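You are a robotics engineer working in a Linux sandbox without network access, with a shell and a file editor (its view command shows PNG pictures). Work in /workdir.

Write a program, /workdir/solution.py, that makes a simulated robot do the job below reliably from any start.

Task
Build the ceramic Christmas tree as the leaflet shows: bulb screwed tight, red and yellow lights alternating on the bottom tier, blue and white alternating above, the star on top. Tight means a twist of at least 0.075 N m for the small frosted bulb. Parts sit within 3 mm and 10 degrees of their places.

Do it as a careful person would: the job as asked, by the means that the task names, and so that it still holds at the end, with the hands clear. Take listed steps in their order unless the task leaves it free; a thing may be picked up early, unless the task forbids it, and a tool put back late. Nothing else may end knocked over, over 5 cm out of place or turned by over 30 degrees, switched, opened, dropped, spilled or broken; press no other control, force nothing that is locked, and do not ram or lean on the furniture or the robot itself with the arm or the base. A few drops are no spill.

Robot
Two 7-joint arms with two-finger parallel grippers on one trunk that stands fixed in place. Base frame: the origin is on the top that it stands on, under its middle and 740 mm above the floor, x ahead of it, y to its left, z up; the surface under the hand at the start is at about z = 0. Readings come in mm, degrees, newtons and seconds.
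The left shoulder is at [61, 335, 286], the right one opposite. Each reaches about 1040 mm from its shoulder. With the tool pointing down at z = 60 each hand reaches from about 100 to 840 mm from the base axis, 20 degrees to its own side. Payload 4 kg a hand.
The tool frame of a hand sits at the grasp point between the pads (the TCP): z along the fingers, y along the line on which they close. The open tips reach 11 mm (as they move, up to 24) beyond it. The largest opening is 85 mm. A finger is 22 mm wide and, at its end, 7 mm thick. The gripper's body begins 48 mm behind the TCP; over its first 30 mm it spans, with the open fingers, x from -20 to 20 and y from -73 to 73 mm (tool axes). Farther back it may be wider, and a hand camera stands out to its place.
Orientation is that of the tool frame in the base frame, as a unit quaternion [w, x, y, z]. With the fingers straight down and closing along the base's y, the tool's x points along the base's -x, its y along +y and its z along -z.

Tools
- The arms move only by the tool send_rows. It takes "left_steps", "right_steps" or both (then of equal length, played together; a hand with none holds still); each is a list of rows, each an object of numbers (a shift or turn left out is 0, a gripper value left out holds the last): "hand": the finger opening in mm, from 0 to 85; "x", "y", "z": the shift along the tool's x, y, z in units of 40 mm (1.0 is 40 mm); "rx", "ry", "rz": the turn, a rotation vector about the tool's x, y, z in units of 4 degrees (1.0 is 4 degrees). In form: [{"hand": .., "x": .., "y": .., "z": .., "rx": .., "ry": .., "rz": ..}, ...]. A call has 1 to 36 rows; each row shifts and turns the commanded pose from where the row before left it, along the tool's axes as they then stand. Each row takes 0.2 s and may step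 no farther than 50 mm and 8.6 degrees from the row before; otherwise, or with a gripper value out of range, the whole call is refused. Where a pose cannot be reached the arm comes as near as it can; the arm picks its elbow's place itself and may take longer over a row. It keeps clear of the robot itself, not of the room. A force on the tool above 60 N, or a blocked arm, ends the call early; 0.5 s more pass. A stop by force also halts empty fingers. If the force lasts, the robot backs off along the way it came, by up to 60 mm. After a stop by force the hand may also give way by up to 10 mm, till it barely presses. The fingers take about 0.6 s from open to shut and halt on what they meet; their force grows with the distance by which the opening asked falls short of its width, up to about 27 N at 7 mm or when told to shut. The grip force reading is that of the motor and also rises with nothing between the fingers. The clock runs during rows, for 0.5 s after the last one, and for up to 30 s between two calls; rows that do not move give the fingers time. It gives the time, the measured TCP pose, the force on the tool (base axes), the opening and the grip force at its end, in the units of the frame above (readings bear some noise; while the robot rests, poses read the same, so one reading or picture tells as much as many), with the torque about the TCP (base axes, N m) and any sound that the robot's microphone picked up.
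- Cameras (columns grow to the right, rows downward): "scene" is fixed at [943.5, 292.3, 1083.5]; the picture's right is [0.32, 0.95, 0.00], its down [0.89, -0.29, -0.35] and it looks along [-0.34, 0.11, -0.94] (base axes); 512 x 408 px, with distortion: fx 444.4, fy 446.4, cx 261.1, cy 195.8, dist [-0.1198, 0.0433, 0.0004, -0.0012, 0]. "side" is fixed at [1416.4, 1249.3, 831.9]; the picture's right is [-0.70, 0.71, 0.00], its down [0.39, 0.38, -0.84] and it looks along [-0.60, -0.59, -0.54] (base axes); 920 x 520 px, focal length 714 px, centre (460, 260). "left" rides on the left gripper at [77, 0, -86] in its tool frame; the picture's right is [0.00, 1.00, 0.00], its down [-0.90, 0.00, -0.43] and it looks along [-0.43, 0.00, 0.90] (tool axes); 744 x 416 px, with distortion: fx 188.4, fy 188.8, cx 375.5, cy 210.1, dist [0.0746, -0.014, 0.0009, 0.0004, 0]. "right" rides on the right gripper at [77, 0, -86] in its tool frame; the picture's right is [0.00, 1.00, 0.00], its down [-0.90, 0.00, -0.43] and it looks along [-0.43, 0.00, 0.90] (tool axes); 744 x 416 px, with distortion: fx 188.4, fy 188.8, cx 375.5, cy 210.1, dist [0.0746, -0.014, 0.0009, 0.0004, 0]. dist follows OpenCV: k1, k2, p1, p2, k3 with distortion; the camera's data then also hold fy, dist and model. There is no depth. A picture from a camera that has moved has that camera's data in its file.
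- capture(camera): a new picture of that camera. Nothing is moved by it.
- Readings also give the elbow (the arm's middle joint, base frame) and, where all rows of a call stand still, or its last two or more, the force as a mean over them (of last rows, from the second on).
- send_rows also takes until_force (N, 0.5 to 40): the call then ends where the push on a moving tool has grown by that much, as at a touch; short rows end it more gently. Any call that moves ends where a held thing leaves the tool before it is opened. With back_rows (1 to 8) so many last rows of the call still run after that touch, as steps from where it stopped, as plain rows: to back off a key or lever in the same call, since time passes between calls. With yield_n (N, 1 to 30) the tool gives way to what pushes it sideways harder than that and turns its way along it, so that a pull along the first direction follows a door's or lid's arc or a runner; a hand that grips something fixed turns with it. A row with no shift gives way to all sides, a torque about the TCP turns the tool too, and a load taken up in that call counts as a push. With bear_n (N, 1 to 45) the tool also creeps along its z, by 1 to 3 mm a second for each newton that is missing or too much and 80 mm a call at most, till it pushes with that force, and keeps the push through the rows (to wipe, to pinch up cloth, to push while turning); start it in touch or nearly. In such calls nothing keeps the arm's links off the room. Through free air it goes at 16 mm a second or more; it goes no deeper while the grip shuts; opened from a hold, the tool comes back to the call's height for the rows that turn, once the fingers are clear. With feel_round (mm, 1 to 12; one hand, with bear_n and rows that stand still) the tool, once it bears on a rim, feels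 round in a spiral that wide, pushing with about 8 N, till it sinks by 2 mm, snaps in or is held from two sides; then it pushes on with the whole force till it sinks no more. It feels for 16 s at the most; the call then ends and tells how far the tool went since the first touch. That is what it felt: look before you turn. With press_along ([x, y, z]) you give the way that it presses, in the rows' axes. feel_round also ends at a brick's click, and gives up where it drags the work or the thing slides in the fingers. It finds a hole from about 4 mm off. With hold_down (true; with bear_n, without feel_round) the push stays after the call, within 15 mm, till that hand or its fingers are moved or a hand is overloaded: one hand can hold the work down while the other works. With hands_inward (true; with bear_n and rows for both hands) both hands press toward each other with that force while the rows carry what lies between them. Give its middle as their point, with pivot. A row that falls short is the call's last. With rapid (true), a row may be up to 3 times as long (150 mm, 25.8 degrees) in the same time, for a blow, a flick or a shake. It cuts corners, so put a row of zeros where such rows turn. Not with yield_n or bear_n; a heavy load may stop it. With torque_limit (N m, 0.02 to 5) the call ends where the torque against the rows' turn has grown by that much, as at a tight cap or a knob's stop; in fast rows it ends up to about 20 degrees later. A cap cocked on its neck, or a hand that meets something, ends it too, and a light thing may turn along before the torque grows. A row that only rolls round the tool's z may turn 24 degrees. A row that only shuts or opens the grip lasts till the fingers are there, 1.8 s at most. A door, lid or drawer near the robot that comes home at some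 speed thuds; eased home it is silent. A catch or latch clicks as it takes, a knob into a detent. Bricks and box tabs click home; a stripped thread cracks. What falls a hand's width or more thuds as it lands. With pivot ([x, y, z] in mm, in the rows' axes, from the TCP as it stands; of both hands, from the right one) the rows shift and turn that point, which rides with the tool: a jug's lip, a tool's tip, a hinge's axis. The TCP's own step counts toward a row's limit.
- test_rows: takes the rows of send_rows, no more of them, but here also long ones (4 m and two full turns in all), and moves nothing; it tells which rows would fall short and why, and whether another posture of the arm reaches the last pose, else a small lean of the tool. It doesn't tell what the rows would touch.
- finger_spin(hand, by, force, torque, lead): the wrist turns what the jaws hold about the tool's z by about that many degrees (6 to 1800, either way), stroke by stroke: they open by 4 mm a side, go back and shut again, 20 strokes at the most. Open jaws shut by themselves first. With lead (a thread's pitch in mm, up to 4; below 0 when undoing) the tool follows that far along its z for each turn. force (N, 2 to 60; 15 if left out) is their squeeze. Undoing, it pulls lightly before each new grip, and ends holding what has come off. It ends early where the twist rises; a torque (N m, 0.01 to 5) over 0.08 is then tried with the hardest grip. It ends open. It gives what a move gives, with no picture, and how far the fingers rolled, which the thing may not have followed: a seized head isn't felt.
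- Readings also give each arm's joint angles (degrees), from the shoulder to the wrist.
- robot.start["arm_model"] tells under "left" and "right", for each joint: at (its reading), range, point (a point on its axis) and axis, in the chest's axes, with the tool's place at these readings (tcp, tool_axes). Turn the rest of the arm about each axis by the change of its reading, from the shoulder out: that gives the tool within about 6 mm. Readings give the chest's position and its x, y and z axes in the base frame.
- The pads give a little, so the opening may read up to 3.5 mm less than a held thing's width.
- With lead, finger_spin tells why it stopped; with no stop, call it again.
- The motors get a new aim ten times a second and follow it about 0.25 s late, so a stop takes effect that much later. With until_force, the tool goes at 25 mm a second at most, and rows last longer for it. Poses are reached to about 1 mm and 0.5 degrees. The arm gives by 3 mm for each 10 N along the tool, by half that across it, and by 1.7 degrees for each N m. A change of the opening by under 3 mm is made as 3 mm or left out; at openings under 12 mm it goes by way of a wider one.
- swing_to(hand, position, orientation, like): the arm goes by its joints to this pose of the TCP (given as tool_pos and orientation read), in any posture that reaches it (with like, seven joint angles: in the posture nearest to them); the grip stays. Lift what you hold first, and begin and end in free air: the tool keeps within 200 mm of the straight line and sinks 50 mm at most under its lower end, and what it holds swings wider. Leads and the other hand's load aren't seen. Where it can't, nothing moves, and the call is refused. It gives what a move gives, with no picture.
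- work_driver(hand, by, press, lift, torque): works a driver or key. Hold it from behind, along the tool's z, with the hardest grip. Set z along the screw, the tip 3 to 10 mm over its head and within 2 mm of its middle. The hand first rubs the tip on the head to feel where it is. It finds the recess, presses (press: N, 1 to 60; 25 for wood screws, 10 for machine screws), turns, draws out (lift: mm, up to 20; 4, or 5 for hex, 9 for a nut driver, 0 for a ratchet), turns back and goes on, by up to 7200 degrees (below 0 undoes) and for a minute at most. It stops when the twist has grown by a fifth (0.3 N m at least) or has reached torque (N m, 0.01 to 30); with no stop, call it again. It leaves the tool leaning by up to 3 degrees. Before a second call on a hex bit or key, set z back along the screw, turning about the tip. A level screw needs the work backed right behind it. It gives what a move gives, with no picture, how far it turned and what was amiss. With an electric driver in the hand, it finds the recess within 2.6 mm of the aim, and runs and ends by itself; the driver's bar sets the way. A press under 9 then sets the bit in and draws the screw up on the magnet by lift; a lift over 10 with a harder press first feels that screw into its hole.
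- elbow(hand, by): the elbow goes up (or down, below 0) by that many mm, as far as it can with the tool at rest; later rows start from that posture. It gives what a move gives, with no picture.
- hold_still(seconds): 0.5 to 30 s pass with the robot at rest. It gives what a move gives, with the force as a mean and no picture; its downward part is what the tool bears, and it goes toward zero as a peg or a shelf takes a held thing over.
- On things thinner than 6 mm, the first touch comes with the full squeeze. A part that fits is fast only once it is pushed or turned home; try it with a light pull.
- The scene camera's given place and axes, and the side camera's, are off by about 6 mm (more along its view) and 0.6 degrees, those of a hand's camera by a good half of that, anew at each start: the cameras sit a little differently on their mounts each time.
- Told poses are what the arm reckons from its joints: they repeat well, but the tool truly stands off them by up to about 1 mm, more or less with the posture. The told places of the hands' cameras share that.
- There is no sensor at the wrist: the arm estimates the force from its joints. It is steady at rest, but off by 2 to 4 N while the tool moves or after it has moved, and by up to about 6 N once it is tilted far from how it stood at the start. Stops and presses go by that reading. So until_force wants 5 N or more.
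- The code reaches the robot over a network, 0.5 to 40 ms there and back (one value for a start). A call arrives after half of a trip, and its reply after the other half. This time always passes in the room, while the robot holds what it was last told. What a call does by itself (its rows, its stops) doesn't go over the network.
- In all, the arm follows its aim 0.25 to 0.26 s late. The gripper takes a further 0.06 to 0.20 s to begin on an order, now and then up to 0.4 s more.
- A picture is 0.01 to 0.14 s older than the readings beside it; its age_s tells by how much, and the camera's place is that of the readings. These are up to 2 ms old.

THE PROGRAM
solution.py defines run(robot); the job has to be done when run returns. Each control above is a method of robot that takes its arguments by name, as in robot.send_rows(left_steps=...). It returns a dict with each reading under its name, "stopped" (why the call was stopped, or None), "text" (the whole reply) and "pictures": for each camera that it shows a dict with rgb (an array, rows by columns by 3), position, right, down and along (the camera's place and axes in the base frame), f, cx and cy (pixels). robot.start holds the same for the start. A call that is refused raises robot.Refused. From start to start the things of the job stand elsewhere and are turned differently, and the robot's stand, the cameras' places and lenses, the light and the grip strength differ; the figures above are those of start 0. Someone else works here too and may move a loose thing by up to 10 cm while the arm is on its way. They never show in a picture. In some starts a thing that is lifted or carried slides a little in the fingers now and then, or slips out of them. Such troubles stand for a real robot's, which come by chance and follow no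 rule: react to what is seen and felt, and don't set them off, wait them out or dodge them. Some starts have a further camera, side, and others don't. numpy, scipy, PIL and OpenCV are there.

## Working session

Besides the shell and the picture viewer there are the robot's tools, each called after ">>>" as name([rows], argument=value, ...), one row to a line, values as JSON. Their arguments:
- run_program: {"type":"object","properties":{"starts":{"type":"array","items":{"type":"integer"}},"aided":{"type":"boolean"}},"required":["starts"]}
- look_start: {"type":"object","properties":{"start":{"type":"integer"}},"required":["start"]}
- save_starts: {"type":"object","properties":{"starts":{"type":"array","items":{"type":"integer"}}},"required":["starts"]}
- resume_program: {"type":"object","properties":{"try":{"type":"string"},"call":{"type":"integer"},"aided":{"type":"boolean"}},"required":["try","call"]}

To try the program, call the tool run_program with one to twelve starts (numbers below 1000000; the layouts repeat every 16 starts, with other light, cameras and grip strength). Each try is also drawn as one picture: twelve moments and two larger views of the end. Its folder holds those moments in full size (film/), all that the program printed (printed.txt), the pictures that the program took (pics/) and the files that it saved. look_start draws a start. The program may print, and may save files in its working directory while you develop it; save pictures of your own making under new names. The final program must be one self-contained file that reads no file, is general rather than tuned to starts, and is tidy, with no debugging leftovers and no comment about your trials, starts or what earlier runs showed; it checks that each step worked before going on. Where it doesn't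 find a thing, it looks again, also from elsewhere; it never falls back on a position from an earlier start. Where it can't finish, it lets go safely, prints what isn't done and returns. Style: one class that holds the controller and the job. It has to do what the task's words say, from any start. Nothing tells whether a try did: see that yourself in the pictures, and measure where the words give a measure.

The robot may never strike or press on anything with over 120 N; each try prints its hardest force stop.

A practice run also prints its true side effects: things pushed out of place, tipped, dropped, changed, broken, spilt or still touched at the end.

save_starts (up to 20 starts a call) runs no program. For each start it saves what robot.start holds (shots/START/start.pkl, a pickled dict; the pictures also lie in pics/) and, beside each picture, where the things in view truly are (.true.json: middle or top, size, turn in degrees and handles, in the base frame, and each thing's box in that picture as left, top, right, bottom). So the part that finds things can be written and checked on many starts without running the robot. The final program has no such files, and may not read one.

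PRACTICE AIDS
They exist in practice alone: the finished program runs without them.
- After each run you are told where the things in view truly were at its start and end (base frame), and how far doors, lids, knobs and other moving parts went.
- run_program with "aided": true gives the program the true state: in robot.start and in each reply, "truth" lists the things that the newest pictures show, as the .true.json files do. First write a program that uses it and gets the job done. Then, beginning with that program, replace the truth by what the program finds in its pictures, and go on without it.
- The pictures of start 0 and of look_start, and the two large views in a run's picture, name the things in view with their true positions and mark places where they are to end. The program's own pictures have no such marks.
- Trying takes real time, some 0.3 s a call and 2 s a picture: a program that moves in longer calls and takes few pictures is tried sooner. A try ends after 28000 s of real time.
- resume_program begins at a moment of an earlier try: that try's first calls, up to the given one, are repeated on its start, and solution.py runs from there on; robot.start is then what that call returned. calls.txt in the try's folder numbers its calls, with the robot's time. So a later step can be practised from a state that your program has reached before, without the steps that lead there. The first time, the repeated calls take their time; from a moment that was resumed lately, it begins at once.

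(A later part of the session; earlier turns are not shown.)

>>> run_program(starts=[62,63,64,65,66,67,68,69,70,71,72,73], aided=true)

```text
start 62: the program ran to its end; ended at 731 s after 477 calls; force stops 0; side effects: none; picture: runs/024_start62/film.png
truly, at the start (base frame, mm): white tree base middle [479.0, 448.0, 23.0], turned -69.0 degrees; large tree tier middle [536.0, 98.0, 31.0], turned -6.0 degrees; red peg light middle [715.0, 612.0, 18.0], turned -103.0 degrees; yellow peg light middle [735.0, 337.0, 18.0], turned -93.0 degrees; red peg light middle [482.0, 758.0, 18.0], turned -57.0 degrees; yellow peg light middle [458.0, 721.0, 18.0], turned -131.0 degrees; red peg light middle [644.0, 516.0, 18.0], turned -101.0 degrees; yellow peg light middle [692.0, 496.0, 18.0], turned 161.0 degrees; medium tree tier middle [626.0, 288.0, 29.0], turned 93.0 degrees; blue peg light middle [550.0, 756.0, 18.0], turned -112.0 degrees; white peg light middle [672.0, 540.0, 6.0], turned -1.0 degrees; blue peg light middle [579.0, 785.0, 6.0], turned -91.0 degrees; white peg light middle [410.0, 598.0, 18.0], turned 39.0 degrees; blue peg light middle [681.0, 829.0, 18.0], turned -50.0 degrees; white peg light middle [589.0, 540.0, 18.0], turned -160.0 degrees; pointed tree top middle [455.0, 256.0, 31.0], turned 94.0 degrees
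truly, at the end (base frame, mm): white tree base middle [479.0, 449.0, 23.0], turned -71.0 degrees; large tree tier middle [479.0, 450.0, 63.0], turned 15.0 degrees; red peg light middle [429.0, 499.0, 60.0], turned -28.0 degrees; yellow peg light middle [411.0, 431.0, 60.0], turned 28.0 degrees; red peg light middle [547.0, 468.0, 60.0], turned -148.0 degrees; yellow peg light middle [529.0, 399.0, 60.0], turned -116.0 degrees; red peg light middle [461.0, 381.0, 60.0], turned -40.0 degrees; yellow peg light middle [497.0, 519.0, 60.0], turned 146.0 degrees; medium tree tier middle [479.0, 450.0, 107.0], turned 76.0 degrees; blue peg light middle [528.0, 464.0, 106.0], turned -141.0 degrees; white peg light middle [492.0, 500.0, 106.0], turned 4.0 degrees; blue peg light middle [466.0, 400.0, 106.0], turned 99.0 degrees; white peg light middle [430.0, 437.0, 106.0], turned 89.0 degrees; blue peg light middle [443.0, 485.0, 106.0], turned 58.0 degrees; white peg light middle [516.0, 415.0, 106.0], turned 80.0 degrees; pointed tree top middle [479.0, 450.0, 152.0], turned 106.0 degrees
The tree is built.

start 63: the program ran to its end; ended at 721 s after 457 calls; force stops 0; side effects: none; picture: runs/024_start63/film.png
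truly, at the start (base frame, mm): white tree base middle [517.0, 467.0, 23.0], turned -90.0 degrees; large tree tier middle [542.0, 97.0, 31.0], turned 145.0 degrees; red peg light middle [541.0, 582.0, 18.0], turned 56.0 degrees; yellow peg light middle [691.0, 508.0, 18.0], turned 150.0 degrees; red peg light middle [431.0, 593.0, 18.0], turned -171.0 degrees; yellow peg light middle [658.0, 835.0, 18.0], turned -22.0 degrees; red peg light middle [481.0, 735.0, 18.0], turned -164.0 degrees; yellow peg light middle [679.0, 473.0, 18.0], turned -88.0 degrees; medium tree tier middle [643.0, 322.0, 29.0], turned 104.0 degrees; blue peg light middle [738.0, 657.0, 18.0], turned -144.0 degrees; white peg light middle [397.0, 511.0, 18.0], turned -101.0 degrees; blue peg light middle [542.0, 839.0, 18.0], turned -101.0 degrees; white peg light middle [581.0, 698.0, 18.0], turned 159.0 degrees; blue peg light middle [624.0, 529.0, 18.0], turned -110.0 degrees; white peg light middle [569.0, 790.0, 18.0], turned 178.0 degrees; pointed tree top middle [457.0, 336.0, 31.0], turned -174.0 degrees
truly, at the end (base frame, mm): white tree base middle [517.0, 468.0, 23.0], turned -103.0 degrees; large tree tier middle [516.0, 467.0, 63.0], turned 149.0 degrees; red peg light middle [577.0, 431.0, 60.0], turned 113.0 degrees; yellow peg light middle [455.0, 503.0, 60.0], turned -149.0 degrees; red peg light middle [517.0, 538.0, 60.0], turned 143.0 degrees; yellow peg light middle [578.0, 502.0, 60.0], turned 2.0 degrees; red peg light middle [454.0, 432.0, 60.0], turned 80.0 degrees; yellow peg light middle [515.0, 396.0, 60.0], turned -120.0 degrees; medium tree tier middle [516.0, 467.0, 107.0], turned 88.0 degrees; blue peg light middle [518.0, 518.0, 106.0], turned -41.0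 degrees; white peg light middle [473.0, 494.0, 106.0], turned -90.0 degrees; blue peg light middle [471.0, 443.0, 106.0], turned 106.0 degrees; white peg light middle [562.0, 491.0, 106.0], turned -173.0 degrees; blue peg light middle [560.0, 441.0, 106.0], turned -51.0 degrees; white peg light middle [515.0, 416.0, 106.0], turned 71.0 degrees; pointed tree top middle [515.0, 467.0, 152.0], turned 178.0 degrees
The tree is built.

start 64: the program ran to its end; ended at 709 s after 457 calls; force stops 0; side effects: none; picture: runs/024_start64/film.png
truly, at the start (base frame, mm): white tree base middle [532.0, 460.0, 23.0], turned 81.0 degrees; large tree tier middle [551.0, 87.0, 31.0], turned 116.0 degrees; red peg light middle [431.0, 517.0, 18.0], turned -16.0 degrees; yellow peg light middle [615.0, 845.0, 18.0], turned -97.0 degrees; red peg light middle [482.0, 579.0, 18.0], turned -79.0 degrees; yellow peg light middle [711.0, 495.0, 18.0], turned 82.0 degrees; red peg light middle [466.0, 783.0, 18.0], turned 57.0 degrees; yellow peg light middle [690.0, 461.0, 18.0], turned 4.0 degrees; medium tree tier middle [648.0, 283.0, 29.0], turned 106.0 degrees; blue peg light middle [534.0, 358.0, 18.0], turned 169.0 degrees; white peg light middle [473.0, 746.0, 18.0], turned 178.0 degrees; blue peg light middle [713.0, 837.0, 18.0], turned -55.0 degrees; white peg light middle [692.0, 649.0, 18.0], turned 158.0 degrees; blue peg light middle [741.0, 545.0, 18.0], turned -157.0 degrees; white peg light middle [741.0, 454.0, 18.0], turned -99.0 degrees; pointed tree top middle [455.0, 273.0, 31.0], turned 47.0 degrees
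truly, at the end (base frame, mm): white tree base middle [533.0, 461.0, 23.0], turned 68.0 degrees; large tree tier middle [533.0, 461.0, 63.0], turned 120.0 degrees; red peg light middle [497.0, 522.0, 60.0], turned -76.0 degrees; yellow peg light middle [461.0, 460.0, 60.0], turned 83.0 degrees; red peg light middle [603.0, 461.0, 60.0], turned -18.0 degrees; yellow peg light middle [568.0, 522.0, 60.0], turned -155.0 degrees; red peg light middle [497.0, 399.0, 60.0], turned 147.0 degrees; yellow peg light middle [569.0, 399.0, 60.0], turned 4.0 degrees; medium tree tier middle [533.0, 460.0, 107.0], turned 121.0 degrees; blue peg light middle [508.0, 415.0, 106.0], turned 158.0 degrees; white peg light middle [483.0, 459.0, 106.0], turned -121.0 degrees; blue peg light middle [507.0, 503.0, 106.0], turned 37.0 degrees; white peg light middle [559.0, 417.0, 106.0], turned 75.0 degrees; blue peg light middle [584.0, 461.0, 106.0], turned -155.0 degrees; white peg light middle [558.0, 505.0, 106.0], turned -96.0 degrees; pointed tree top middle [534.0, 460.0, 152.0], turned 61.0 degrees
The tree is built.

start 65: the program ran to its end; ended at 717 s after 461 calls; force stops 0; side effects: none; picture: runs/024_start65/film.png
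truly, at the start (base frame, mm): white tree base middle [560.0, 461.0, 23.0], turned 96.0 degrees; large tree tier middle [617.0, 107.0, 31.0], turned -88.0 degrees; red peg light middle [465.0, 630.0, 18.0], turned 43.0 degrees; yellow peg light middle [538.0, 805.0, 18.0], turned 15.0 degrees; red peg light middle [650.0, 459.0, 18.0], turned -138.0 degrees; yellow peg light middle [395.0, 511.0, 18.0], turned -179.0 degrees; red peg light middle [574.0, 724.0, 18.0], turned 111.0 degrees; yellow peg light middle [558.0, 564.0, 18.0], turned 171.0 degrees; medium tree tier middle [623.0, 277.0, 29.0], turned 86.0 degrees; blue peg light middle [695.0, 860.0, 18.0], turned 11.0 degrees; white peg light middle [677.0, 549.0, 18.0], turned 69.0 degrees; blue peg light middle [687.0, 588.0, 18.0], turned 141.0 degrees; white peg light middle [693.0, 658.0, 18.0], turned -47.0 degrees; blue peg light middle [719.0, 433.0, 18.0], turned -52.0 degrees; white peg light middle [430.0, 566.0, 18.0], turned 29.0 degrees; pointed tree top middle [460.0, 226.0, 31.0], turned 20.0 degrees
truly, at the end (base frame, mm): white tree base middle [560.0, 461.0, 23.0], turned 74.0 degrees; large tree tier middle [560.0, 461.0, 63.0], turned -91.0 degrees; red peg light middle [561.0, 532.0, 60.0], turned 43.0 degrees; yellow peg light middle [621.0, 496.0, 60.0], turned 74.0 degrees; red peg light middle [498.0, 426.0, 60.0], turned -15.0 degrees; yellow peg light middle [498.0, 497.0, 60.0], turned 166.0 degrees; red peg light middle [621.0, 425.0, 60.0], turned 81.0 degrees; yellow peg light middle [559.0, 390.0, 60.0], turned 47.0 degrees; medium tree tier middle [561.0, 461.0, 107.0], turned 90.0 degrees; blue peg light middle [517.0, 436.0, 106.0], turned -154.0 degrees; white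 peg light middle [517.0, 487.0, 106.0], turned 98.0 degrees; blue peg light middle [562.0, 513.0, 106.0], turned -144.0 degrees; white peg light middle [560.0, 410.0, 106.0], turned -138.0 degrees; blue peg light middle [605.0, 436.0, 106.0], turned -25.0 degrees; white peg light middle [605.0, 487.0, 106.0], turned -77.0 degrees; pointed tree top middle [561.0, 461.0, 152.0], turned 30.0 degrees
The tree is built.

start 66: the program ran to its end; ended at 689 s after 435 calls; force stops 0; side effects: none; picture: runs/024_start66/film.png
truly, at the start (base frame, mm): white tree base middle [537.0, 458.0, 23.0], turned 90.0 degrees; large tree tier middle [530.0, 114.0, 31.0], turned 86.0 degrees; red peg light middle [502.0, 576.0, 18.0], turned -61.0 degrees; yellow peg light middle [568.0, 665.0, 18.0], turned 71.0 degrees; red peg light middle [435.0, 510.0, 18.0], turned -68.0 degrees; yellow peg light middle [457.0, 662.0, 18.0], turned -145.0 degrees; red peg light middle [425.0, 627.0, 18.0], turned -91.0 degrees; yellow peg light middle [454.0, 558.0, 18.0], turned -152.0 degrees; medium tree tier middle [617.0, 297.0, 29.0], turned 77.0 degrees; blue peg light middle [705.0, 429.0, 18.0], turned -159.0 degrees; white peg light middle [734.0, 366.0, 18.0], turned 26.0 degrees; blue peg light middle [704.0, 602.0, 18.0], turned 146.0 degrees; white peg light middle [688.0, 483.0, 18.0], turned -145.0 degrees; blue peg light middle [621.0, 545.0, 18.0], turned -33.0 degrees; white peg light middle [621.0, 832.0, 18.0], turned 49.0 degrees; pointed tree top middle [469.0, 306.0, 31.0], turned 126.0 degrees
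truly, at the end (base frame, mm): white tree base middle [537.0, 458.0, 23.0], turned 84.0 degrees; large tree tier middle [538.0, 457.0, 63.0], turned 106.0 degrees; red peg light middle [488.0, 406.0, 60.0], turned 0.0 degrees; yellow peg light middle [587.0, 508.0, 60.0], turned 148.0 degrees; red peg light middle [607.0, 440.0, 60.0], turned -68.0 degrees; yellow peg light middle [469.0, 475.0, 60.0], turned 155.0 degrees; red peg light middle [518.0, 525.0, 60.0], turned -31.0 degrees; yellow peg light middle [557.0, 389.0, 60.0], turned -137.0 degrees; medium tree tier middle [538.0, 458.0, 107.0], turned 107.0 degrees; blue peg light middle [523.0, 506.0, 106.0], turned -23.0 degrees; white peg light middle [553.0, 409.0, 106.0], turned -93.0 degrees; blue peg light middle [503.0, 420.0, 106.0], turned 12.0 degrees; white peg light middle [573.0, 495.0, 106.0], turned 156.0 degrees; blue peg light middle [588.0, 447.0, 106.0], turned 27.0 degrees; white peg light middle [489.0, 469.0, 106.0], turned 140.0 degrees; pointed tree top middle [538.0, 457.0, 152.0], turned 137.0 degrees
The tree is built.

start 67: the program ran to its end; ended at 833 s after 538 calls; force stops 0; side effects: none; picture: runs/024_start67/film.png
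truly, at the start (base frame, mm): white tree base middle [483.0, 439.0, 23.0], turned -87.0 degrees; large tree tier middle [566.0, 63.0, 31.0], turned 3.0 degrees; red peg light middle [677.0, 808.0, 18.0], turned 163.0 degrees; yellow peg light middle [626.0, 823.0, 18.0], turned 138.0 degrees; red peg light middle [648.0, 421.0, 18.0], turned 153.0 degrees; yellow peg light middle [667.0, 537.0, 18.0], turned 149.0 degrees; red peg light middle [727.0, 648.0, 6.0], turned -71.0 degrees; yellow peg light middle [583.0, 766.0, 18.0], turned -16.0 degrees; medium tree tier middle [634.0, 264.0, 29.0], turned 92.0 degrees; blue peg light middle [425.0, 526.0, 18.0], turned -41.0 degrees; white peg light middle [743.0, 824.0, 18.0], turned -9.0 degrees; blue peg light middle [591.0, 633.0, 18.0], turned 106.0 degrees; white peg light middle [587.0, 593.0, 18.0], turned -14.0 degrees; blue peg light middle [584.0, 733.0, 18.0], turned 159.0 degrees; white peg light middle [427.0, 717.0, 18.0], turned -68.0 degrees; pointed tree top middle [488.0, 296.0, 31.0], turned 89.0 degrees
truly, at the end (base frame, mm): white tree base middle [483.0, 439.0, 23.0], turned -90.0 degrees; large tree tier middle [483.0, 440.0, 63.0], turned -30.0 degrees; red peg light middle [482.0, 511.0, 60.0], turned -166.0 degrees; yellow peg light middle [421.0, 475.0, 60.0], turned -102.0 degrees; red peg light middle [545.0, 405.0, 60.0], turned 154.0 degrees; yellow peg light middle [483.0, 369.0, 60.0], turned 133.0 degrees; red peg light middle [421.0, 404.0, 60.0], turned 172.0 degrees; yellow peg light middle [544.0, 476.0, 60.0], turned 15.0 degrees; medium tree tier middle [484.0, 441.0, 107.0], turned 149.0 degrees; blue peg light middle [439.0, 416.0, 106.0], turned 31.0 degrees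; white peg light middle [528.0, 465.0, 106.0], turned -8.0 degrees; blue peg light middle [485.0, 492.0, 106.0], turned 30.0 degrees; white peg light middle [440.0, 466.0, 106.0], turned -44.0 degrees; blue peg light middle [527.0, 414.0, 106.0], turned 129.0 degrees; white peg light middle [483.0, 390.0, 106.0], turned 95.0 degrees; pointed tree top middle [483.0, 439.0, 152.0], turned 89.0 degrees
Trouble: the peg doesn't stand in its place.
The tree is built.

start 68: the program ran to its end; ended at 758 s after 493 calls; force stops 0; side effects: none; picture: runs/024_start68/film.png
truly, at the start (base frame, mm): white tree base middle [550.0, 445.0, 23.0], turned 90.0 degrees; large tree tier middle [498.0, 63.0, 31.0], turned -95.0 degrees; red peg light middle [649.0, 529.0, 18.0], turned 45.0 degrees; yellow peg light middle [632.0, 460.0, 18.0], turned 43.0 degrees; red peg light middle [704.0, 600.0, 18.0], turned -60.0 degrees; yellow peg light middle [450.0, 425.0, 18.0], turned 107.0 degrees; red peg light middle [664.0, 809.0, 18.0], turned -135.0 degrees; yellow peg light middle [415.0, 591.0, 18.0], turned 10.0 degrees; medium tree tier middle [561.0, 250.0, 29.0], turned 18.0 degrees; blue peg light middle [706.0, 844.0, 18.0], turned 40.0 degrees; white peg light middle [560.0, 531.0, 18.0], turned 20.0 degrees; blue peg light middle [741.0, 414.0, 18.0], turned 34.0 degrees; white peg light middle [685.0, 548.0, 18.0], turned -159.0 degrees; blue peg light middle [458.0, 515.0, 18.0], turned 53.0 degrees; white peg light middle [724.0, 506.0, 18.0], turned 162.0 degrees; pointed tree top middle [429.0, 262.0, 31.0], turned -179.0 degrees
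truly, at the end (base frame, mm): white tree base middle [550.0, 445.0, 23.0], turned 78.0 degrees; large tree tier middle [549.0, 444.0, 63.0], turned -91.0 degrees; red peg light middle [487.0, 410.0, 60.0], turned 73.0 degrees; yellow peg light middle [548.0, 373.0, 60.0], turned -77.0 degrees; red peg light middle [610.0, 408.0, 60.0], turned -104.0 degrees; yellow peg light middle [488.0, 480.0, 60.0], turned 160.0 degrees; red peg light middle [550.0, 515.0, 60.0], turned -105.0 degrees; yellow peg light middle [611.0, 478.0, 60.0], turned 39.0 degrees; medium tree tier middle [549.0, 443.0, 107.0], turned 30.0 degrees; blue peg light middle [504.0, 417.0, 106.0], turned -126.0 degrees; white peg light middle [593.0, 469.0, 106.0], turned -29.0 degrees; blue peg light middle [549.0, 493.0, 106.0], turned 155.0 degrees; white peg light middle [504.0, 469.0, 106.0], turned -99.0 degrees; blue peg light middle [593.0, 417.0, 106.0], turned 70.0 degrees; white peg light middle [549.0, 392.0, 106.0], turned 101.0 degrees; pointed tree top middle [550.0, 442.0, 152.0], turned 180.0 degrees
The tree is built.

start 69: the program ran to its end; ended at 703 s after 441 calls; force stops 0; side effects: none; picture: runs/024_start69/film.png
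truly, at the start (base frame, mm): white tree base middle [559.0, 481.0, 23.0], turned 72.0 degrees; large tree tier middle [520.0, 101.0, 31.0], turned -167.0 degrees; red peg light middle [457.0, 691.0, 18.0], turned -64.0 degrees; yellow peg light middle [409.0, 610.0, 18.0], turned -134.0 degrees; red peg light middle [457.0, 459.0, 18.0], turned -106.0 degrees; yellow peg light middle [690.0, 542.0, 18.0], turned -149.0 degrees; red peg light middle [681.0, 662.0, 18.0], turned -106.0 degrees; yellow peg light middle [489.0, 794.0, 18.0], turned -80.0 degrees; medium tree tier middle [635.0, 292.0, 29.0], turned 92.0 degrees; blue peg light middle [432.0, 723.0, 18.0], turned -58.0 degrees; white peg light middle [671.0, 426.0, 18.0], turned -158.0 degrees; blue peg light middle [697.0, 835.0, 18.0], turned 121.0 degrees; white peg light middle [453.0, 539.0, 18.0], turned 108.0 degrees; blue peg light middle [722.0, 634.0, 18.0], turned -106.0 degrees; white peg light middle [467.0, 756.0, 18.0], turned 17.0 degrees; pointed tree top middle [452.0, 342.0, 31.0], turned 100.0 degrees
truly, at the end (base frame, mm): white tree base middle [560.0, 481.0, 23.0], turned 68.0 degrees; large tree tier middle [559.0, 481.0, 63.0], turned -165.0 degrees; red peg light middle [541.0, 412.0, 60.0], turned -124.0 degrees; yellow peg light middle [491.0, 462.0, 60.0], turned -90.0 degrees; red peg light middle [628.0, 499.0, 60.0], turned -123.0 degrees; yellow peg light middle [609.0, 431.0, 60.0], turned -134.0 degrees; red peg light middle [509.0, 531.0, 60.0], turned 29.0 degrees; yellow peg light middle [578.0, 550.0, 60.0], turned -21.0 degrees; medium tree tier middle [559.0, 482.0, 107.0], turned 74.0 degrees; blue peg light middle [524.0, 518.0, 106.0], turned -13.0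 degrees; white peg light middle [573.0, 531.0, 106.0], turned 155.0 degrees; blue peg light middle [545.0, 433.0, 106.0], turned -14.0 degrees; white peg light middle [595.0, 445.0, 106.0], turned 107.0 degrees; blue peg light middle [609.0, 495.0, 106.0], turned -136.0 degrees; white peg light middle [510.0, 469.0, 106.0], turned 122.0 degrees; pointed tree top middle [559.0, 481.0, 152.0], turned 104.0 degrees
The tree is built.

start 70: the program ran to its end; ended at 776 s after 489 calls; force stops 0; side effects: none; picture: runs/024_start70/film.png
truly, at the start (base frame, mm): white tree base middle [548.0, 454.0, 23.0], turned 84.0 degrees; large tree tier middle [605.0, 82.0, 31.0], turned -168.0 degrees; red peg light middle [424.0, 367.0, 18.0], turned 71.0 degrees; yellow peg light middle [408.0, 550.0, 18.0], turned -34.0 degrees; red peg light middle [409.0, 499.0, 18.0], turned 142.0 degrees; yellow peg light middle [637.0, 396.0, 18.0], turned 64.0 degrees; red peg light middle [473.0, 667.0, 18.0], turned 38.0 degrees; yellow peg light middle [703.0, 759.0, 18.0], turned -134.0 degrees; medium tree tier middle [618.0, 291.0, 29.0], turned 72.0 degrees; blue peg light middle [488.0, 556.0, 18.0], turned -159.0 degrees; white peg light middle [446.0, 589.0, 18.0], turned -84.0 degrees; blue peg light middle [475.0, 769.0, 18.0], turned 52.0 degrees; white peg light middle [651.0, 470.0, 18.0], turned -70.0 degrees; blue peg light middle [711.0, 850.0, 18.0], turned -65.0 degrees; white peg light middle [655.0, 856.0, 18.0], turned 17.0 degrees; pointed tree top middle [469.0, 249.0, 31.0], turned 106.0 degrees
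truly, at the end (base frame, mm): white tree base middle [546.0, 453.0, 23.0], turned 80.0 degrees; large tree tier middle [546.0, 453.0, 63.0], turned -166.0 degrees; red peg light middle [595.0, 402.0, 60.0], turned -170.0 degrees; yellow peg light middle [496.0, 504.0, 60.0], turned -49.0 degrees; red peg light middle [477.0, 435.0, 60.0], turned 141.0 degrees; yellow peg light middle [615.0, 470.0, 60.0], turned 150.0 degrees; red peg light middle [565.0, 521.0, 60.0], turned 157.0 degrees; yellow peg light middle [527.0, 385.0, 60.0], turned 106.0 degrees; medium tree tier middle [545.0, 452.0, 107.0], turned 74.0 degrees; blue peg light middle [581.0, 415.0, 106.0], turned -147.0 degrees; white peg light middle [531.0, 403.0, 106.0], turned -131.0 degrees; blue peg light middle [560.0, 500.0, 106.0], turned 172.0 degrees; white peg light middle [595.0, 464.0, 106.0], turned -176.0 degrees; blue peg light middle [496.0, 440.0, 106.0], turned 115.0 degrees; white peg light middle [510.0, 489.0, 106.0], turned 105.0 degrees; pointed tree top middle [546.0, 453.0, 152.0], turned 104.0 degrees
Trouble: the large didn't come between the fingers.
The tree is built.

start 71: the program ran to its end; ended at 769 s after 494 calls; force stops 0; side effects: none; picture: runs/024_start71/film.png
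truly, at the start (base frame, mm): white tree base middle [487.0, 419.0, 23.0], turned 98.0 degrees; large tree tier middle [607.0, 91.0, 31.0], turned 18.0 degrees; red peg light middle [714.0, 561.0, 6.0], turned 92.0 degrees; yellow peg light middle [539.0, 779.0, 18.0], turned -8.0 degrees; red peg light middle [733.0, 494.0, 18.0], turned 48.0 degrees; yellow peg light middle [639.0, 480.0, 18.0], turned -128.0 degrees; red peg light middle [524.0, 583.0, 18.0], turned -49.0 degrees; yellow peg light middle [568.0, 729.0, 18.0], turned -11.0 degrees; medium tree tier middle [629.0, 286.0, 29.0], turned 86.0 degrees; blue peg light middle [615.0, 816.0, 18.0], turned 21.0 degrees; white peg light middle [441.0, 632.0, 18.0], turned -92.0 degrees; blue peg light middle [498.0, 788.0, 18.0], turned 91.0 degrees; white peg light middle [465.0, 634.0, 18.0], turned -1.0 degrees; blue peg light middle [715.0, 783.0, 18.0], turned 65.0 degrees; white peg light middle [640.0, 534.0, 18.0], turned -90.0 degrees; pointed tree top middle [486.0, 287.0, 31.0], turned -102.0 degrees
truly, at the end (base frame, mm): white tree base middle [486.0, 419.0, 23.0], turned 72.0 degrees; large tree tier middle [487.0, 419.0, 63.0], turned 30.0 degrees; red peg light middle [426.0, 384.0, 60.0], turned -166.0 degrees; yellow peg light middle [425.0, 454.0, 60.0], turned 40.0 degrees; red peg light middle [487.0, 489.0, 60.0], turned 167.0 degrees; yellow peg light middle [487.0, 348.0, 60.0], turned -128.0 degrees; red peg light middle [548.0, 383.0, 60.0], turned -49.0 degrees; yellow peg light middle [549.0, 454.0, 60.0], turned 20.0 degrees; medium tree tier middle [486.0, 418.0, 107.0], turned 31.0 degrees; blue peg light middle [485.0, 469.0, 106.0], turned 67.0 degrees; white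 peg light middle [530.0, 444.0, 106.0], turned -2.0 degrees; blue peg light middle [531.0, 394.0, 106.0], turned 33.0 degrees; white peg light middle [442.0, 443.0, 106.0], turned -30.0 degrees; blue peg light middle [442.0, 392.0, 106.0], turned -111.0 degrees; white peg light middle [487.0, 368.0, 106.0], turned -149.0 degrees; pointed tree top middle [486.0, 418.0, 152.0], turned -89.0 degrees
The tree is built.

start 72: the program ran to its end; ended at 708 s after 451 calls; force stops 0; side effects: none; picture: runs/024_start72/film.png
truly, at the start (base frame, mm): white tree base middle [568.0, 443.0, 23.0], turned 78.0 degrees; large tree tier middle [542.0, 72.0, 31.0], turned 88.0 degrees; red peg light middle [463.0, 512.0, 18.0], turned -75.0 degrees; yellow peg light middle [450.0, 621.0, 18.0], turned 116.0 degrees; red peg light middle [570.0, 585.0, 18.0], turned 128.0 degrees; yellow peg light middle [694.0, 517.0, 18.0], turned -22.0 degrees; red peg light middle [722.0, 714.0, 18.0], turned 68.0 degrees; yellow peg light middle [743.0, 549.0, 18.0], turned -92.0 degrees; medium tree tier middle [636.0, 255.0, 29.0], turned -37.0 degrees; blue peg light middle [463.0, 704.0, 18.0], turned -38.0 degrees; white peg light middle [543.0, 775.0, 18.0], turned 19.0 degrees; blue peg light middle [606.0, 840.0, 18.0], turned 100.0 degrees; white peg light middle [608.0, 545.0, 18.0], turned -4.0 degrees; blue peg light middle [728.0, 652.0, 18.0], turned 121.0 degrees; white peg light middle [635.0, 810.0, 18.0], turned 151.0 degrees; pointed tree top middle [489.0, 291.0, 31.0], turned 89.0 degrees
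truly, at the end (base frame, mm): white tree base middle [569.0, 443.0, 23.0], turned 72.0 degrees; large tree tier middle [569.0, 443.0, 63.0], turned 91.0 degrees; red peg light middle [631.0, 408.0, 60.0], turned -75.0 degrees; yellow peg light middle [508.0, 477.0, 60.0], turned -124.0 degrees; red peg light middle [569.0, 514.0, 60.0], turned 68.0 degrees; yellow peg light middle [570.0, 372.0, 60.0], turned -21.0 degrees; red peg light middle [508.0, 406.0, 60.0], turned -80.0 degrees; yellow peg light middle [630.0, 479.0, 60.0], turned -45.0 degrees; medium tree tier middle [569.0, 444.0, 107.0], turned -26.0 degrees; blue peg light middle [565.0, 494.0, 106.0], turned -94.0 degrees; white peg light middle [611.0, 472.0, 106.0], turned -38.0 degrees; blue peg light middle [527.0, 415.0, 106.0], turned -164.0 degrees; white peg light middle [572.0, 393.0, 106.0], turned 29.0 degrees; blue peg light middle [615.0, 421.0, 106.0], turned 18.0 degrees; white peg light middle [524.0, 466.0, 106.0], turned -131.0 degrees; pointed tree top middle [569.0, 443.0, 152.0], turned 94.0 degrees
Trouble: the medium slipped out of the fingers.
The tree is built.

start 73: the program ran to its end; ended at 740 s after 476 calls; force stops 0; side effects: none; picture: runs/024_start73/film.png
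truly, at the start (base frame, mm): white tree base middle [667.0, 485.0, 23.0], turned -7.0 degrees; large tree tier middle [542.0, 93.0, 31.0], turned -101.0 degrees; red peg light middle [525.0, 488.0, 18.0], turned 71.0 degrees; yellow peg light middle [582.0, 862.0, 18.0], turned 23.0 degrees; red peg light middle [445.0, 578.0, 18.0], turned 105.0 degrees; yellow peg light middle [576.0, 460.0, 18.0], turned 21.0 degrees; red peg light middle [631.0, 858.0, 18.0], turned 147.0 degrees; yellow peg light middle [742.0, 639.0, 18.0], turned 87.0 degrees; medium tree tier middle [626.0, 307.0, 29.0], turned -10.0 degrees; blue peg light middle [405.0, 396.0, 18.0], turned 9.0 degrees; white peg light middle [432.0, 513.0, 18.0], turned 135.0 degrees; blue peg light middle [555.0, 781.0, 18.0], turned -22.0 degrees; white peg light middle [433.0, 708.0, 18.0], turned -7.0 degrees; blue peg light middle [706.0, 753.0, 18.0], turned -27.0 degrees; white peg light middle [710.0, 575.0, 18.0], turned 177.0 degrees; pointed tree top middle [479.0, 356.0, 31.0], turned 169.0 degrees
truly, at the end (base frame, mm): white tree base middle [667.0, 486.0, 23.0], turned -9.0 degrees; large tree tier middle [667.0, 485.0, 63.0], turned -105.0 degrees; red peg light middle [717.0, 435.0, 60.0], turned 116.0 degrees; yellow peg light middle [617.0, 535.0, 60.0], turned 113.0 degrees; red peg light middle [598.0, 466.0, 60.0], turned 164.0 degrees; yellow peg light middle [649.0, 416.0, 60.0], turned -142.0 degrees; red peg light middle [685.0, 553.0, 60.0], turned -151.0 degrees; yellow peg light middle [735.0, 503.0, 60.0], turned 72.0 degrees; medium tree tier middle [667.0, 486.0, 107.0], turned -45.0 degrees; blue peg light middle [681.0, 535.0, 106.0], turned -5.0 degrees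; white peg light middle [717.0, 498.0, 106.0], turned 58.0 degrees; blue peg light middle [618.0, 473.0, 106.0], turned 52.0 degrees; white peg light middle [632.0, 522.0, 106.0], turned -67.0 degrees; blue peg light middle [703.0, 450.0, 106.0], turned -87.0 degrees; white peg light middle [654.0, 437.0, 106.0], turned 107.0 degrees; pointed tree top middle [668.0, 486.0, 152.0], turned 165.0 degrees
The tree is built.
```

```bash
cd /workdir; grep -v "poke\|peg seen\|PICK.*peg\|elbow" runs/024_start68/log.txt | cut -c1-170 | sed -n '8,200p'; echo; grep -B6 -A6 TROUBLE runs/024_start67/log.txt | cut -c1-170; grep -B3 -A6 TROUBLE runs/024_start70/log.txt | cut -c1-170;  grep -B3 -A6 TROUBLE runs/024_start72/log.txt | cut -c1-170
```

```text
[117|73]   v17 refit bulb seen 1.00/3.0 d [-2.1 -2.   0. ] [-0.  0. -1.] 
[117|73] PICK bulb [458.5 585.   11. ] lying pose [497. 562.  26. -31.   0. -50.] cost 0.8 open 35.6
[124|79]   v18 refit bulb seen 0.99/3.1 d [-0.4 -1.6  0. ] [ 0.  -0.   0.7] 
[140|90]   v19 held bulb seen 0.90/1.8 d [-0.7  0.1  0.6] [-0.2 -0.6  0. ]  w 21.1
[140|90]   v19 refit base seen 1.00/3.0 d [0.8 1.1 0.5] [0. 0. 0.] err [-0.5  0.1  0.5] truetilt 0
[141|91]   insert base [542. 459.  85. -60.  -0.  40.] j [-64.  53. -44.  97.  -8.  42. -80.]
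[147|96]   v20 confirm bulb seen 0.71/1.7 d [-0.3  0.4  0. ] 
[154|101]   v21 refit base seen 0.96/2.7 d [-0.5 -1.4  0. ] [0. 0. 0.] err [-1.  -1.3  0.5] truetilt 0
SPIN {'hand': 'left', 'by': 1000, 'torque': 0.12, 'lead': np.float64(2.5), 'force': 20} the twist at the wrist rose to the torque asked for 892.0 [549.0, 444.2, 85.9] 32.
[229|105] STOP the twist at the wrist rose to the torque asked for [-1.1, 1.3, 2.3] [ 549.   444.2   85.9 -278.9   -0.1    0.2]
SPIN {'hand': 'left', 'by': 1000, 'torque': 0.12, 'lead': np.float64(2.5), 'force': 20} the twist at the wrist rose to the torque asked for 2.0 [549.1, 444.1, 85.8] 32.0
[240|106] STOP the twist at the wrist rose to the torque asked for [-0.5, -1.3, 3.5] [ 549.1  444.1   85.8 -282.2    0.1    0.2]
[258|119]   v23 refit tray seen 1.00/3.1 d [ 0.3 -0.3  0. ] [0. 0. 0.] 
[259|120]   insert tray [661. 588.  50. 165.   0.  -1.] j [-30.  60. -16.  54.  14.  67.  32.]
[280|135]   v26 refit tray seen 1.00/3.1 d [-0.5  0.  -0. ] [ 0.   0.  -0.1] 
[281|136]   insert tray [618. 660.  51. 134.   0.  -0.] j [-38.  60. -18.  54.  16.  68.  68.]
[302|151]   v29 refit tray seen 1.00/3.1 d [ 0.1 -0.1  0. ] [ 0.  0. -0.] 
[304|153]   insert tray [618. 625.  50. 135.  -0.  -1.] j [-36.  57. -17.  61.  15.  64.  65.]
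[310|158] PICK large [495.9  61.    0. ]  pose [496.  61.  68. 131.   0.  -0.] cost 0.0 open 72
[318|164]   v31 refit large seen 0.85/1.9 d [0.6 2.5 0.1] [ 0.   0.  -0.5] err [-1.5  0.4 -0.4] truetilt 0
[334|175]   v32 held large seen 0.81/2.0 d [ 0.7  0.7 -0.3] [-0.4 -0.   0.4] err [-0.6 -0.4  0.2] truetilt 0 w 50.3
[334|175]   v32 refit base seen 0.96/2.6 d [ 0.2 -0.7 -0.2] [0. 0. 0.] err [-0.8 -2.   0.4] truetilt 0
[337|179]   v33 held large seen 0.81/2.0 d [-0.2  0.1  0.5] [-0.2 -0.1 -0.2] err [-1.1 -0.5 -0.2] truetilt 0 w 50.3
[337|179]   insert base [549. 443. 101. 135.  -1.  -0.] j [-22.  37. -14.  90.  10.  53.  49.]
[345|184]   v34 refit large seen 0.95/2.3 d [-0.2  0.4 -0.4] [ 0.   0.  -0.2] err [-1.  -0.6 -0.5] truetilt 0
[360|195]   v36 refit large seen 0.98/2.5 d [-0.   0.1 -0.1] [0. 0. 0.] err [-1.  -0.5 -0.6] truetilt 0
[362|197]   insert large [ 612.  479.   82. -150.    0.   -0.] j [-12.  46.   6.  76.  -5.  59. -11.]
[386|214]   v39 refit large seen 0.95/2.3 d [-0.3  0.1 -0.1] [ 0.   0.  -0.1] err [-1.3 -0.4 -0.6] truetilt 0
[388|216]   insert large [549. 375.  82.  89.   0. -13.] j [-34.  45. -36.  91.  14.  53.  89.]
[413|235]   v42 refit large seen 0.98/2.3 d [0.5 0.  0.3] [0.  0.  0.5] err [-0.8 -0.4 -0.3] truetilt 0
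[414|236]   insert large [487. 479.  82. 150.   0.  -1.] j [-13.  33.  10. 103.  -9.  45.  58.]
[438|254]   v45 refit large seen 0.96/2.3 d [ 0.5  0.3 -0.1] [ 0.   0.  -0.4] err [-0.3 -0.1 -0.4] truetilt 0
[439|255]   insert large [ 487.  408.   83. -151.   -0.   -1.] j [  7.  32.  25. 107. -19.  44.  -1.]
[463|273]   v48 refit large seen 0.98/2.4 d [-1.1 -0.1 -0.2] [0.  0.  0.2] err [-1.4 -0.2 -0.7] truetilt 0
[465|275]   insert large [607. 410.  83. 150.  -1. -15.] j [-14.  38.   0.  95. -17.  37.  57.]
[493|296]   v51 refit large seen 0.91/2.3 d [-0.2 -0.1 -0. ] [ 0.   0.  -0.6] err [-0.6 -0.4 -0.7] truetilt 0
[496|298]   insert large [549. 509.  84. -91.   0. -24.] j [ 17.  43.  37.  97.  -1.  41. -77.]
[502|303] PICK medium [559.9 249.4   0. ]  pose [560. 249.  68. -88.   0.  -0.] cost 0.1 open 58.8
[507|307]   v53 refit medium seen 0.79/1.7 d [ 0.5  0.6 -0.1] [0.  0.  0.2] err [-0.6  0.  -0.1] truetilt 0
[517|314]   v54 held medium seen 0.82/2.0 d [ 0.3 -0.1 -0.3] [ 0.1  0.  -0.1] err [-0.5  0.1  0.1] truetilt 0 w 38.6
[517|314]   v54 refit large seen 0.98/2.4 d [ 0.6 -0.2  0. ] [ 0.   0.  -0.2] err [-0.  -0.6 -0.6] truetilt 0
[519|316]   v55 held medium seen 0.83/2.1 d [ 0.1  0.1 -0.2] [0.1 0.  0.1] err [-0.3 -0.1  0.7] truetilt 0 w 38.6
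[519|316]   insert large [549. 443. 146. -76.   0.   0.] j [  6.  35.  30.  88. -19.  62. -75.]
[520|317]     feel short [ 1.5 -0.5  0.5] [-0.3, -0.7, 2.0] False
[527|321]   v56 refit medium seen 0.77/1.9 d [-0.2  0.3  0.1] [ 0.   0.  -0.1] err [-0.   0.3  0.4] truetilt 0
[545|335]   v58 refit large seen 1.00/2.5 d [ 0.1 -0.4 -0. ] [0.  0.  0.1] err [ 0.1 -1.  -0.7] truetilt 0
[545|335]   v58 refit medium seen 0.96/2.2 d [-0.2 -0.1 -0.1] [ 0.   0.  -0.1] err [-0.1 -0.2  0.3] truetilt 0
[547|337]   insert medium [509. 467. 130. -31.  -0. -15.] j [   5.   40.   27.   84.   -6.   70. -128.]
[571|354]   v61 refit large seen nan/0.0 d [0.  0.  0.2] [ 0.  0. -0.] err [ 0.1 -1.  -0.5] truetilt 0
[571|354]   v61 refit medium seen 0.99/2.3 d [ 0.9  0.5 -0.2] [ 0.   0.  -0.4] err [-0.2  0.3  0.3] truetilt 0
[572|355]   insert medium [549. 395. 128. -92.   0.  14.] j [-15.  36.   1.  88. -16.  61. -64.]
[595|372]   v64 refit large seen 0.99/2.4 d [-1.  -0.2 -0.2] [ 0.  0. -0.] err [-0.9 -1.2 -0.7] truetilt 0
[595|372]   v64 refit medium seen 0.96/2.2 d [-0.4 -1.1  0.1] [0.  0.  0.5] err [-0.7 -1.   0.2] truetilt 0
[597|374]   insert medium [ 591.  465.  128. -151.    0.  -14.] j [-14.  33.  -3.  94.   9.  40. -24.]
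[622|390]   v67 refit large seen 1.00/2.4 d [0.1 0.5 0.1] [0.  0.  0.1] err [-0.9 -0.7 -0.5] truetilt 0
[622|390]   v67 refit medium seen 0.95/2.2 d [-0.6 -0.4 -0.2] [0.  0.  0.4] err [-1.3 -0.9  0.1] truetilt 0
[624|392]   insert medium [590. 418. 128. 149.  -0. -14.] j [-34.  36. -29.  93.  11.  43.  34.]
[647|408]   v70 refit large seen 1.00/2.5 d [ 0.6 -0.5 -0. ] [ 0.  0. -0.] err [-0.3 -1.1 -0.6] truetilt 0
[647|408]   v70 refit medium seen 0.96/2.2 d [-0.1  0.4  0.3] [ 0.   0.  -0.4] err [-0.8 -0.9  0.4] truetilt 0
[649|410]   insert medium [549. 488. 129. -91.   0. -24.] j [ 18.  38.  34.  94.   5.  49. -83.]
[681|432]   v73 refit large seen nan/0.0 d [-0.  -0.   0.1] [0. 0. 0.] err [-0.3 -1.1 -0.5] truetilt 0
[681|432]   v73 refit medium seen 0.91/2.0 d [ 1.1 -0.6 -0. ] [ 0.   0.  -0.2] err [ 0.3 -1.5  0.4] truetilt 0
[682|433]   insert medium [ 510.  420.  128. -151.    0.   32.] j [-24.  53. -18.  62.   4.  96. -20.]
[689|438] PICK top [427.5 261.7   0. ]  pose [ 427.  262.   70. -149.    0.   -0.] cost 0.0 open 37.6
[693|441]   v75 refit top seen 0.86/1.8 d [-0.4  0.2 -0.1] [ 0.   0.  -0.1] err [-1.9 -0.  -0.1] truetilt 0
[702|448]   v76 held top seen 0.96/2.3 d [ 0.7  0.3 -0.5] [ 0.1 -0.2 -0. ] err [-0.9 -0.6  0.9] truetilt 0 w 17.9
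[702|448]   v76 refit large seen nan/0.0 d [-0.  0.  0.] [ 0.  0. -0.] err [-0.3 -1.1 -0.5] truetilt 0
[702|448]   v76 refit medium seen 0.99/2.3 d [-1.1 -0.4 -0.4] [0.  0.  0.9] err [-0.8 -1.9  0. ] truetilt 0
[704|450]   v77 held top seen 0.97/2.3 d [ 0.2 -0.1 -0.5] [ 0.  -0.1 -0.1] err [ 0.  -0.5  0.9] truetilt 1 w 17.9
[704|450]   insert medium [ 547.  441.  191. -150.    0.   -0.] j [-22.  31. -15.  82.   8.  68. -24.]
[712|455]   v78 refit top seen 0.94/2.1 d [ 0.2 -0.7  0.2] [0.  0.  0.3] err [-0.2 -0.7  0.7] truetilt 0
[712|455] PICK star [510.9 723.8  10. ]  pose [ 511.  724.   64. -115.    0.   -0.] cost 0.3 open 27.8
[716|459]   v79 refit star seen 1.00/2.0 d [-0.3 -0.1  0. ] [0. 0. 1.] 
[728|468]   v80 held star seen 0.99/1.9 d [-0.4 -0.1  0.1] [ 0.1 -0.1  0.3]  w 12.9
[728|468]   v80 refit large seen 1.00/2.5 d [-0.2 -0.6 -0.1] [ 0.  0. -0.] err [-0.5 -1.8 -0.6] truetilt 0
[728|468]   v80 refit medium seen 0.99/2.3 d [0.1 0.8 0.3] [0.  0.  0.2] err [-0.9 -1.7  0.1] truetilt 0
[728|468]   v80 refit top seen 0.86/1.9 d [ 0.2 -0.1 -0.5] [0. 0. 0.] err [-0.  -0.6  0.4] truetilt 0
[730|469]   insert top [ 549.  442.  225. -120.   -0.    0.] j [-17.  29.  -7.  78.   3.  73. -50.]
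[737|474]   v81 confirm star seen 1.00/2.2 d [0.2 0.5 0. ] 
[758|494]   v88 confirm star seen 0.99/2.4 d [-0.4  0.5  0. ] 
[758|494] END cpu 80

[602|368]   v58 held whitepeg seen 0.93/1.8 d [ 0.7 -0.2  0.7] [-0.3 -0.4 -0. ] err [-1.8  0.9 -0.8] truetilt 1 w 12.5
[602|368]   v58 refit large seen nan/0.0 d [-0.   0.  -0.1] [0. 0. 0.] err [-0.7  0.  -0.5] truetilt 0
[602|368]   v58 refit medium seen 0.98/2.3 d [ 0.1 -0.1  0.1] [0.  0.  0.1] err [-0.   0.8  0.3] truetilt 0
[604|369]   insert medium [440. 464. 130. 150.  -0.  14.] j [-31.  33. -28.  98.  26.  66.  22.]
[608|371]     poke at [-0.2  0.6 -1.5] False
[611|374]   v59 confirm whitepeg seen 0.48/1.0 d [-0.4  1.4  0. ] err [-1.3  0.2  0.3] truetilt 0
[611|374] TROUBLE the peg doesn't stand in its place [ 439.3  464.6  172.4 -210.4   -0.1   13.5] j [-32.  31. -29.  97.  24.  68.  24.]
[620|383] STOCK 3 missing [] cpu 2 ['whitepeg [439.5 465.1  88.3] 0.93']
[620|383] PICK whitepeg [426.6 717.3   0. ]  pose [428. 714.  41. -75.   0. -24.] cost 3.1 open 24.4
[636|391]   v63 refit whitepeg seen 1.00/3.1 d [0.1 0.3 0. ] [0. 0. 0.] err [-0.2  0.6  0. ] truetilt 0
[652|401]   v64 held whitepeg seen 0.87/1.5 d [-0.4  0.1  0.2] [-0.1 -0.7 -0. ] err [-0.1 -1.4  0.3] truetilt 0 w 12.5
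[652|401]   v64 refit large seen 1.00/2.6 d [-0.  0.  0.] [ 0.  0. -0.] err [-0.7  0.  -0.5] truetilt 0
[652|401]   v64 refit medium seen 0.99/2.4 d [ 0.4 -0.1  0.2] [ 0.   0.  -0.5] err [-0.6  0.7  0.6] truetilt 0
[283|138]   v27 confirm yellowpeg seen 1.00/2.2 d [-0.3  0.1  0. ] err [-0.7  0.3 -1. ] truetilt 0
[283|138] PICK large [604.8  82.3   0. ]  pose [605.  82.  68.  87.   0.  -0.] cost 0.0 open 72
[293|144]   v28 refit large seen 0.86/2.1 d [-0.2  0.5 -0.1] [ 0.  0. -0.] err [-0.4  0.8 -0.6] truetilt 0
[300|148] TROUBLE the large didn't come between the fingers [ 605.    83.    67.4 -273.6    0.2   -0. ] j [ 18.  53. -13.  70.  12.  59.  62.]
[307|156] STOCK 3 missing [] cpu 2 ['large [658.6 153.2   0. ] 0.96']
[307|156] PICK large [658.6 153.2   0. ]  pose [659. 153.  68.  84.   0.  -0.] cost 0.0 open 72
[313|158]   v32 refit large seen 0.92/2.2 d [-0.3  0.  -0.1] [0. 0. 0.] err [-0.7  0.2 -0.6] truetilt 0
[329|169]   v33 held large seen 0.73/1.9 d [-0.1  0.4  0.3] [-0.3 -0.1  0.2] err [-0.1  0.8 -0.7] truetilt 0 w 50.5
[329|169]   v33 refit base seen 1.00/2.7 d [-1.2 -0.4 -0.3] [0. 0. 0.] err [-0.7 -0.3  0. ] truetilt 0
[333|173]   v34 held large seen 0.73/1.9 d [-0.3  0.4 -0.1] [-0.1 -0.  -0.1] err [-0.9  0.7 -0.1] truetilt 0 w 50.5
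[429|245] PICK medium [636.7 255.1   0. ]  pose [ 637.  255.   68. -142.    0.   -0.] cost 0.1 open 58.8
[432|248]   v44 refit medium seen 0.76/2.0 d [-0.2  0.8 -0.1] [ 0.   0.  -0.1] err [ 0.5  0.9 -0.1] truetilt 0
[440|252] STOP stopped in row 5 (left hand): the held thing left the tool; the commanded pose is now the measured one [0.1, -1.5, 2.4] [ 636.6  256.3   86.2 -142.    -0. 
[441|253] TROUBLE the medium slipped out of the fingers [ 636.5  256.3   85.9 -142.    -0.    -0.3] j [  3.  49.  -9.  74.   8.  58. -51.]
[447|261] STOCK 3 missing [] cpu 3 ['medium [634.7 256.7   0. ] 0.92']
[447|261] PICK medium [634.7 256.7   0. ]  pose [ 635.  257.   68. -127.    0.   -0.] cost 0.2 open 58.8
[452|263]   v48 refit medium seen 0.71/1.9 d [ 0.3 -0.2  0.1] [ 0.   0.  -0.1] err [0.1 0.5 0.1] truetilt 0
[462|270]   v49 held medium seen 0.84/2.1 d [ 0.8 -0.1 -2.1] [ 0.8  0.  -0.2] err [1.1 1.  1.5] truetilt 0 w 39.9
[462|270]   v49 refit large seen 0.99/2.6 d [0.3 0.3 0.1] [0. 0. 0.] err [ 0.7  0.4 -0.1] truetilt 0
[464|272]   v50 held medium seen 0.86/2.1 d [-0.2  0.   0.1] [ 0.4 -0.2  0.2] err [0.7 0.9 2.1] truetilt 1 w 39.9
```

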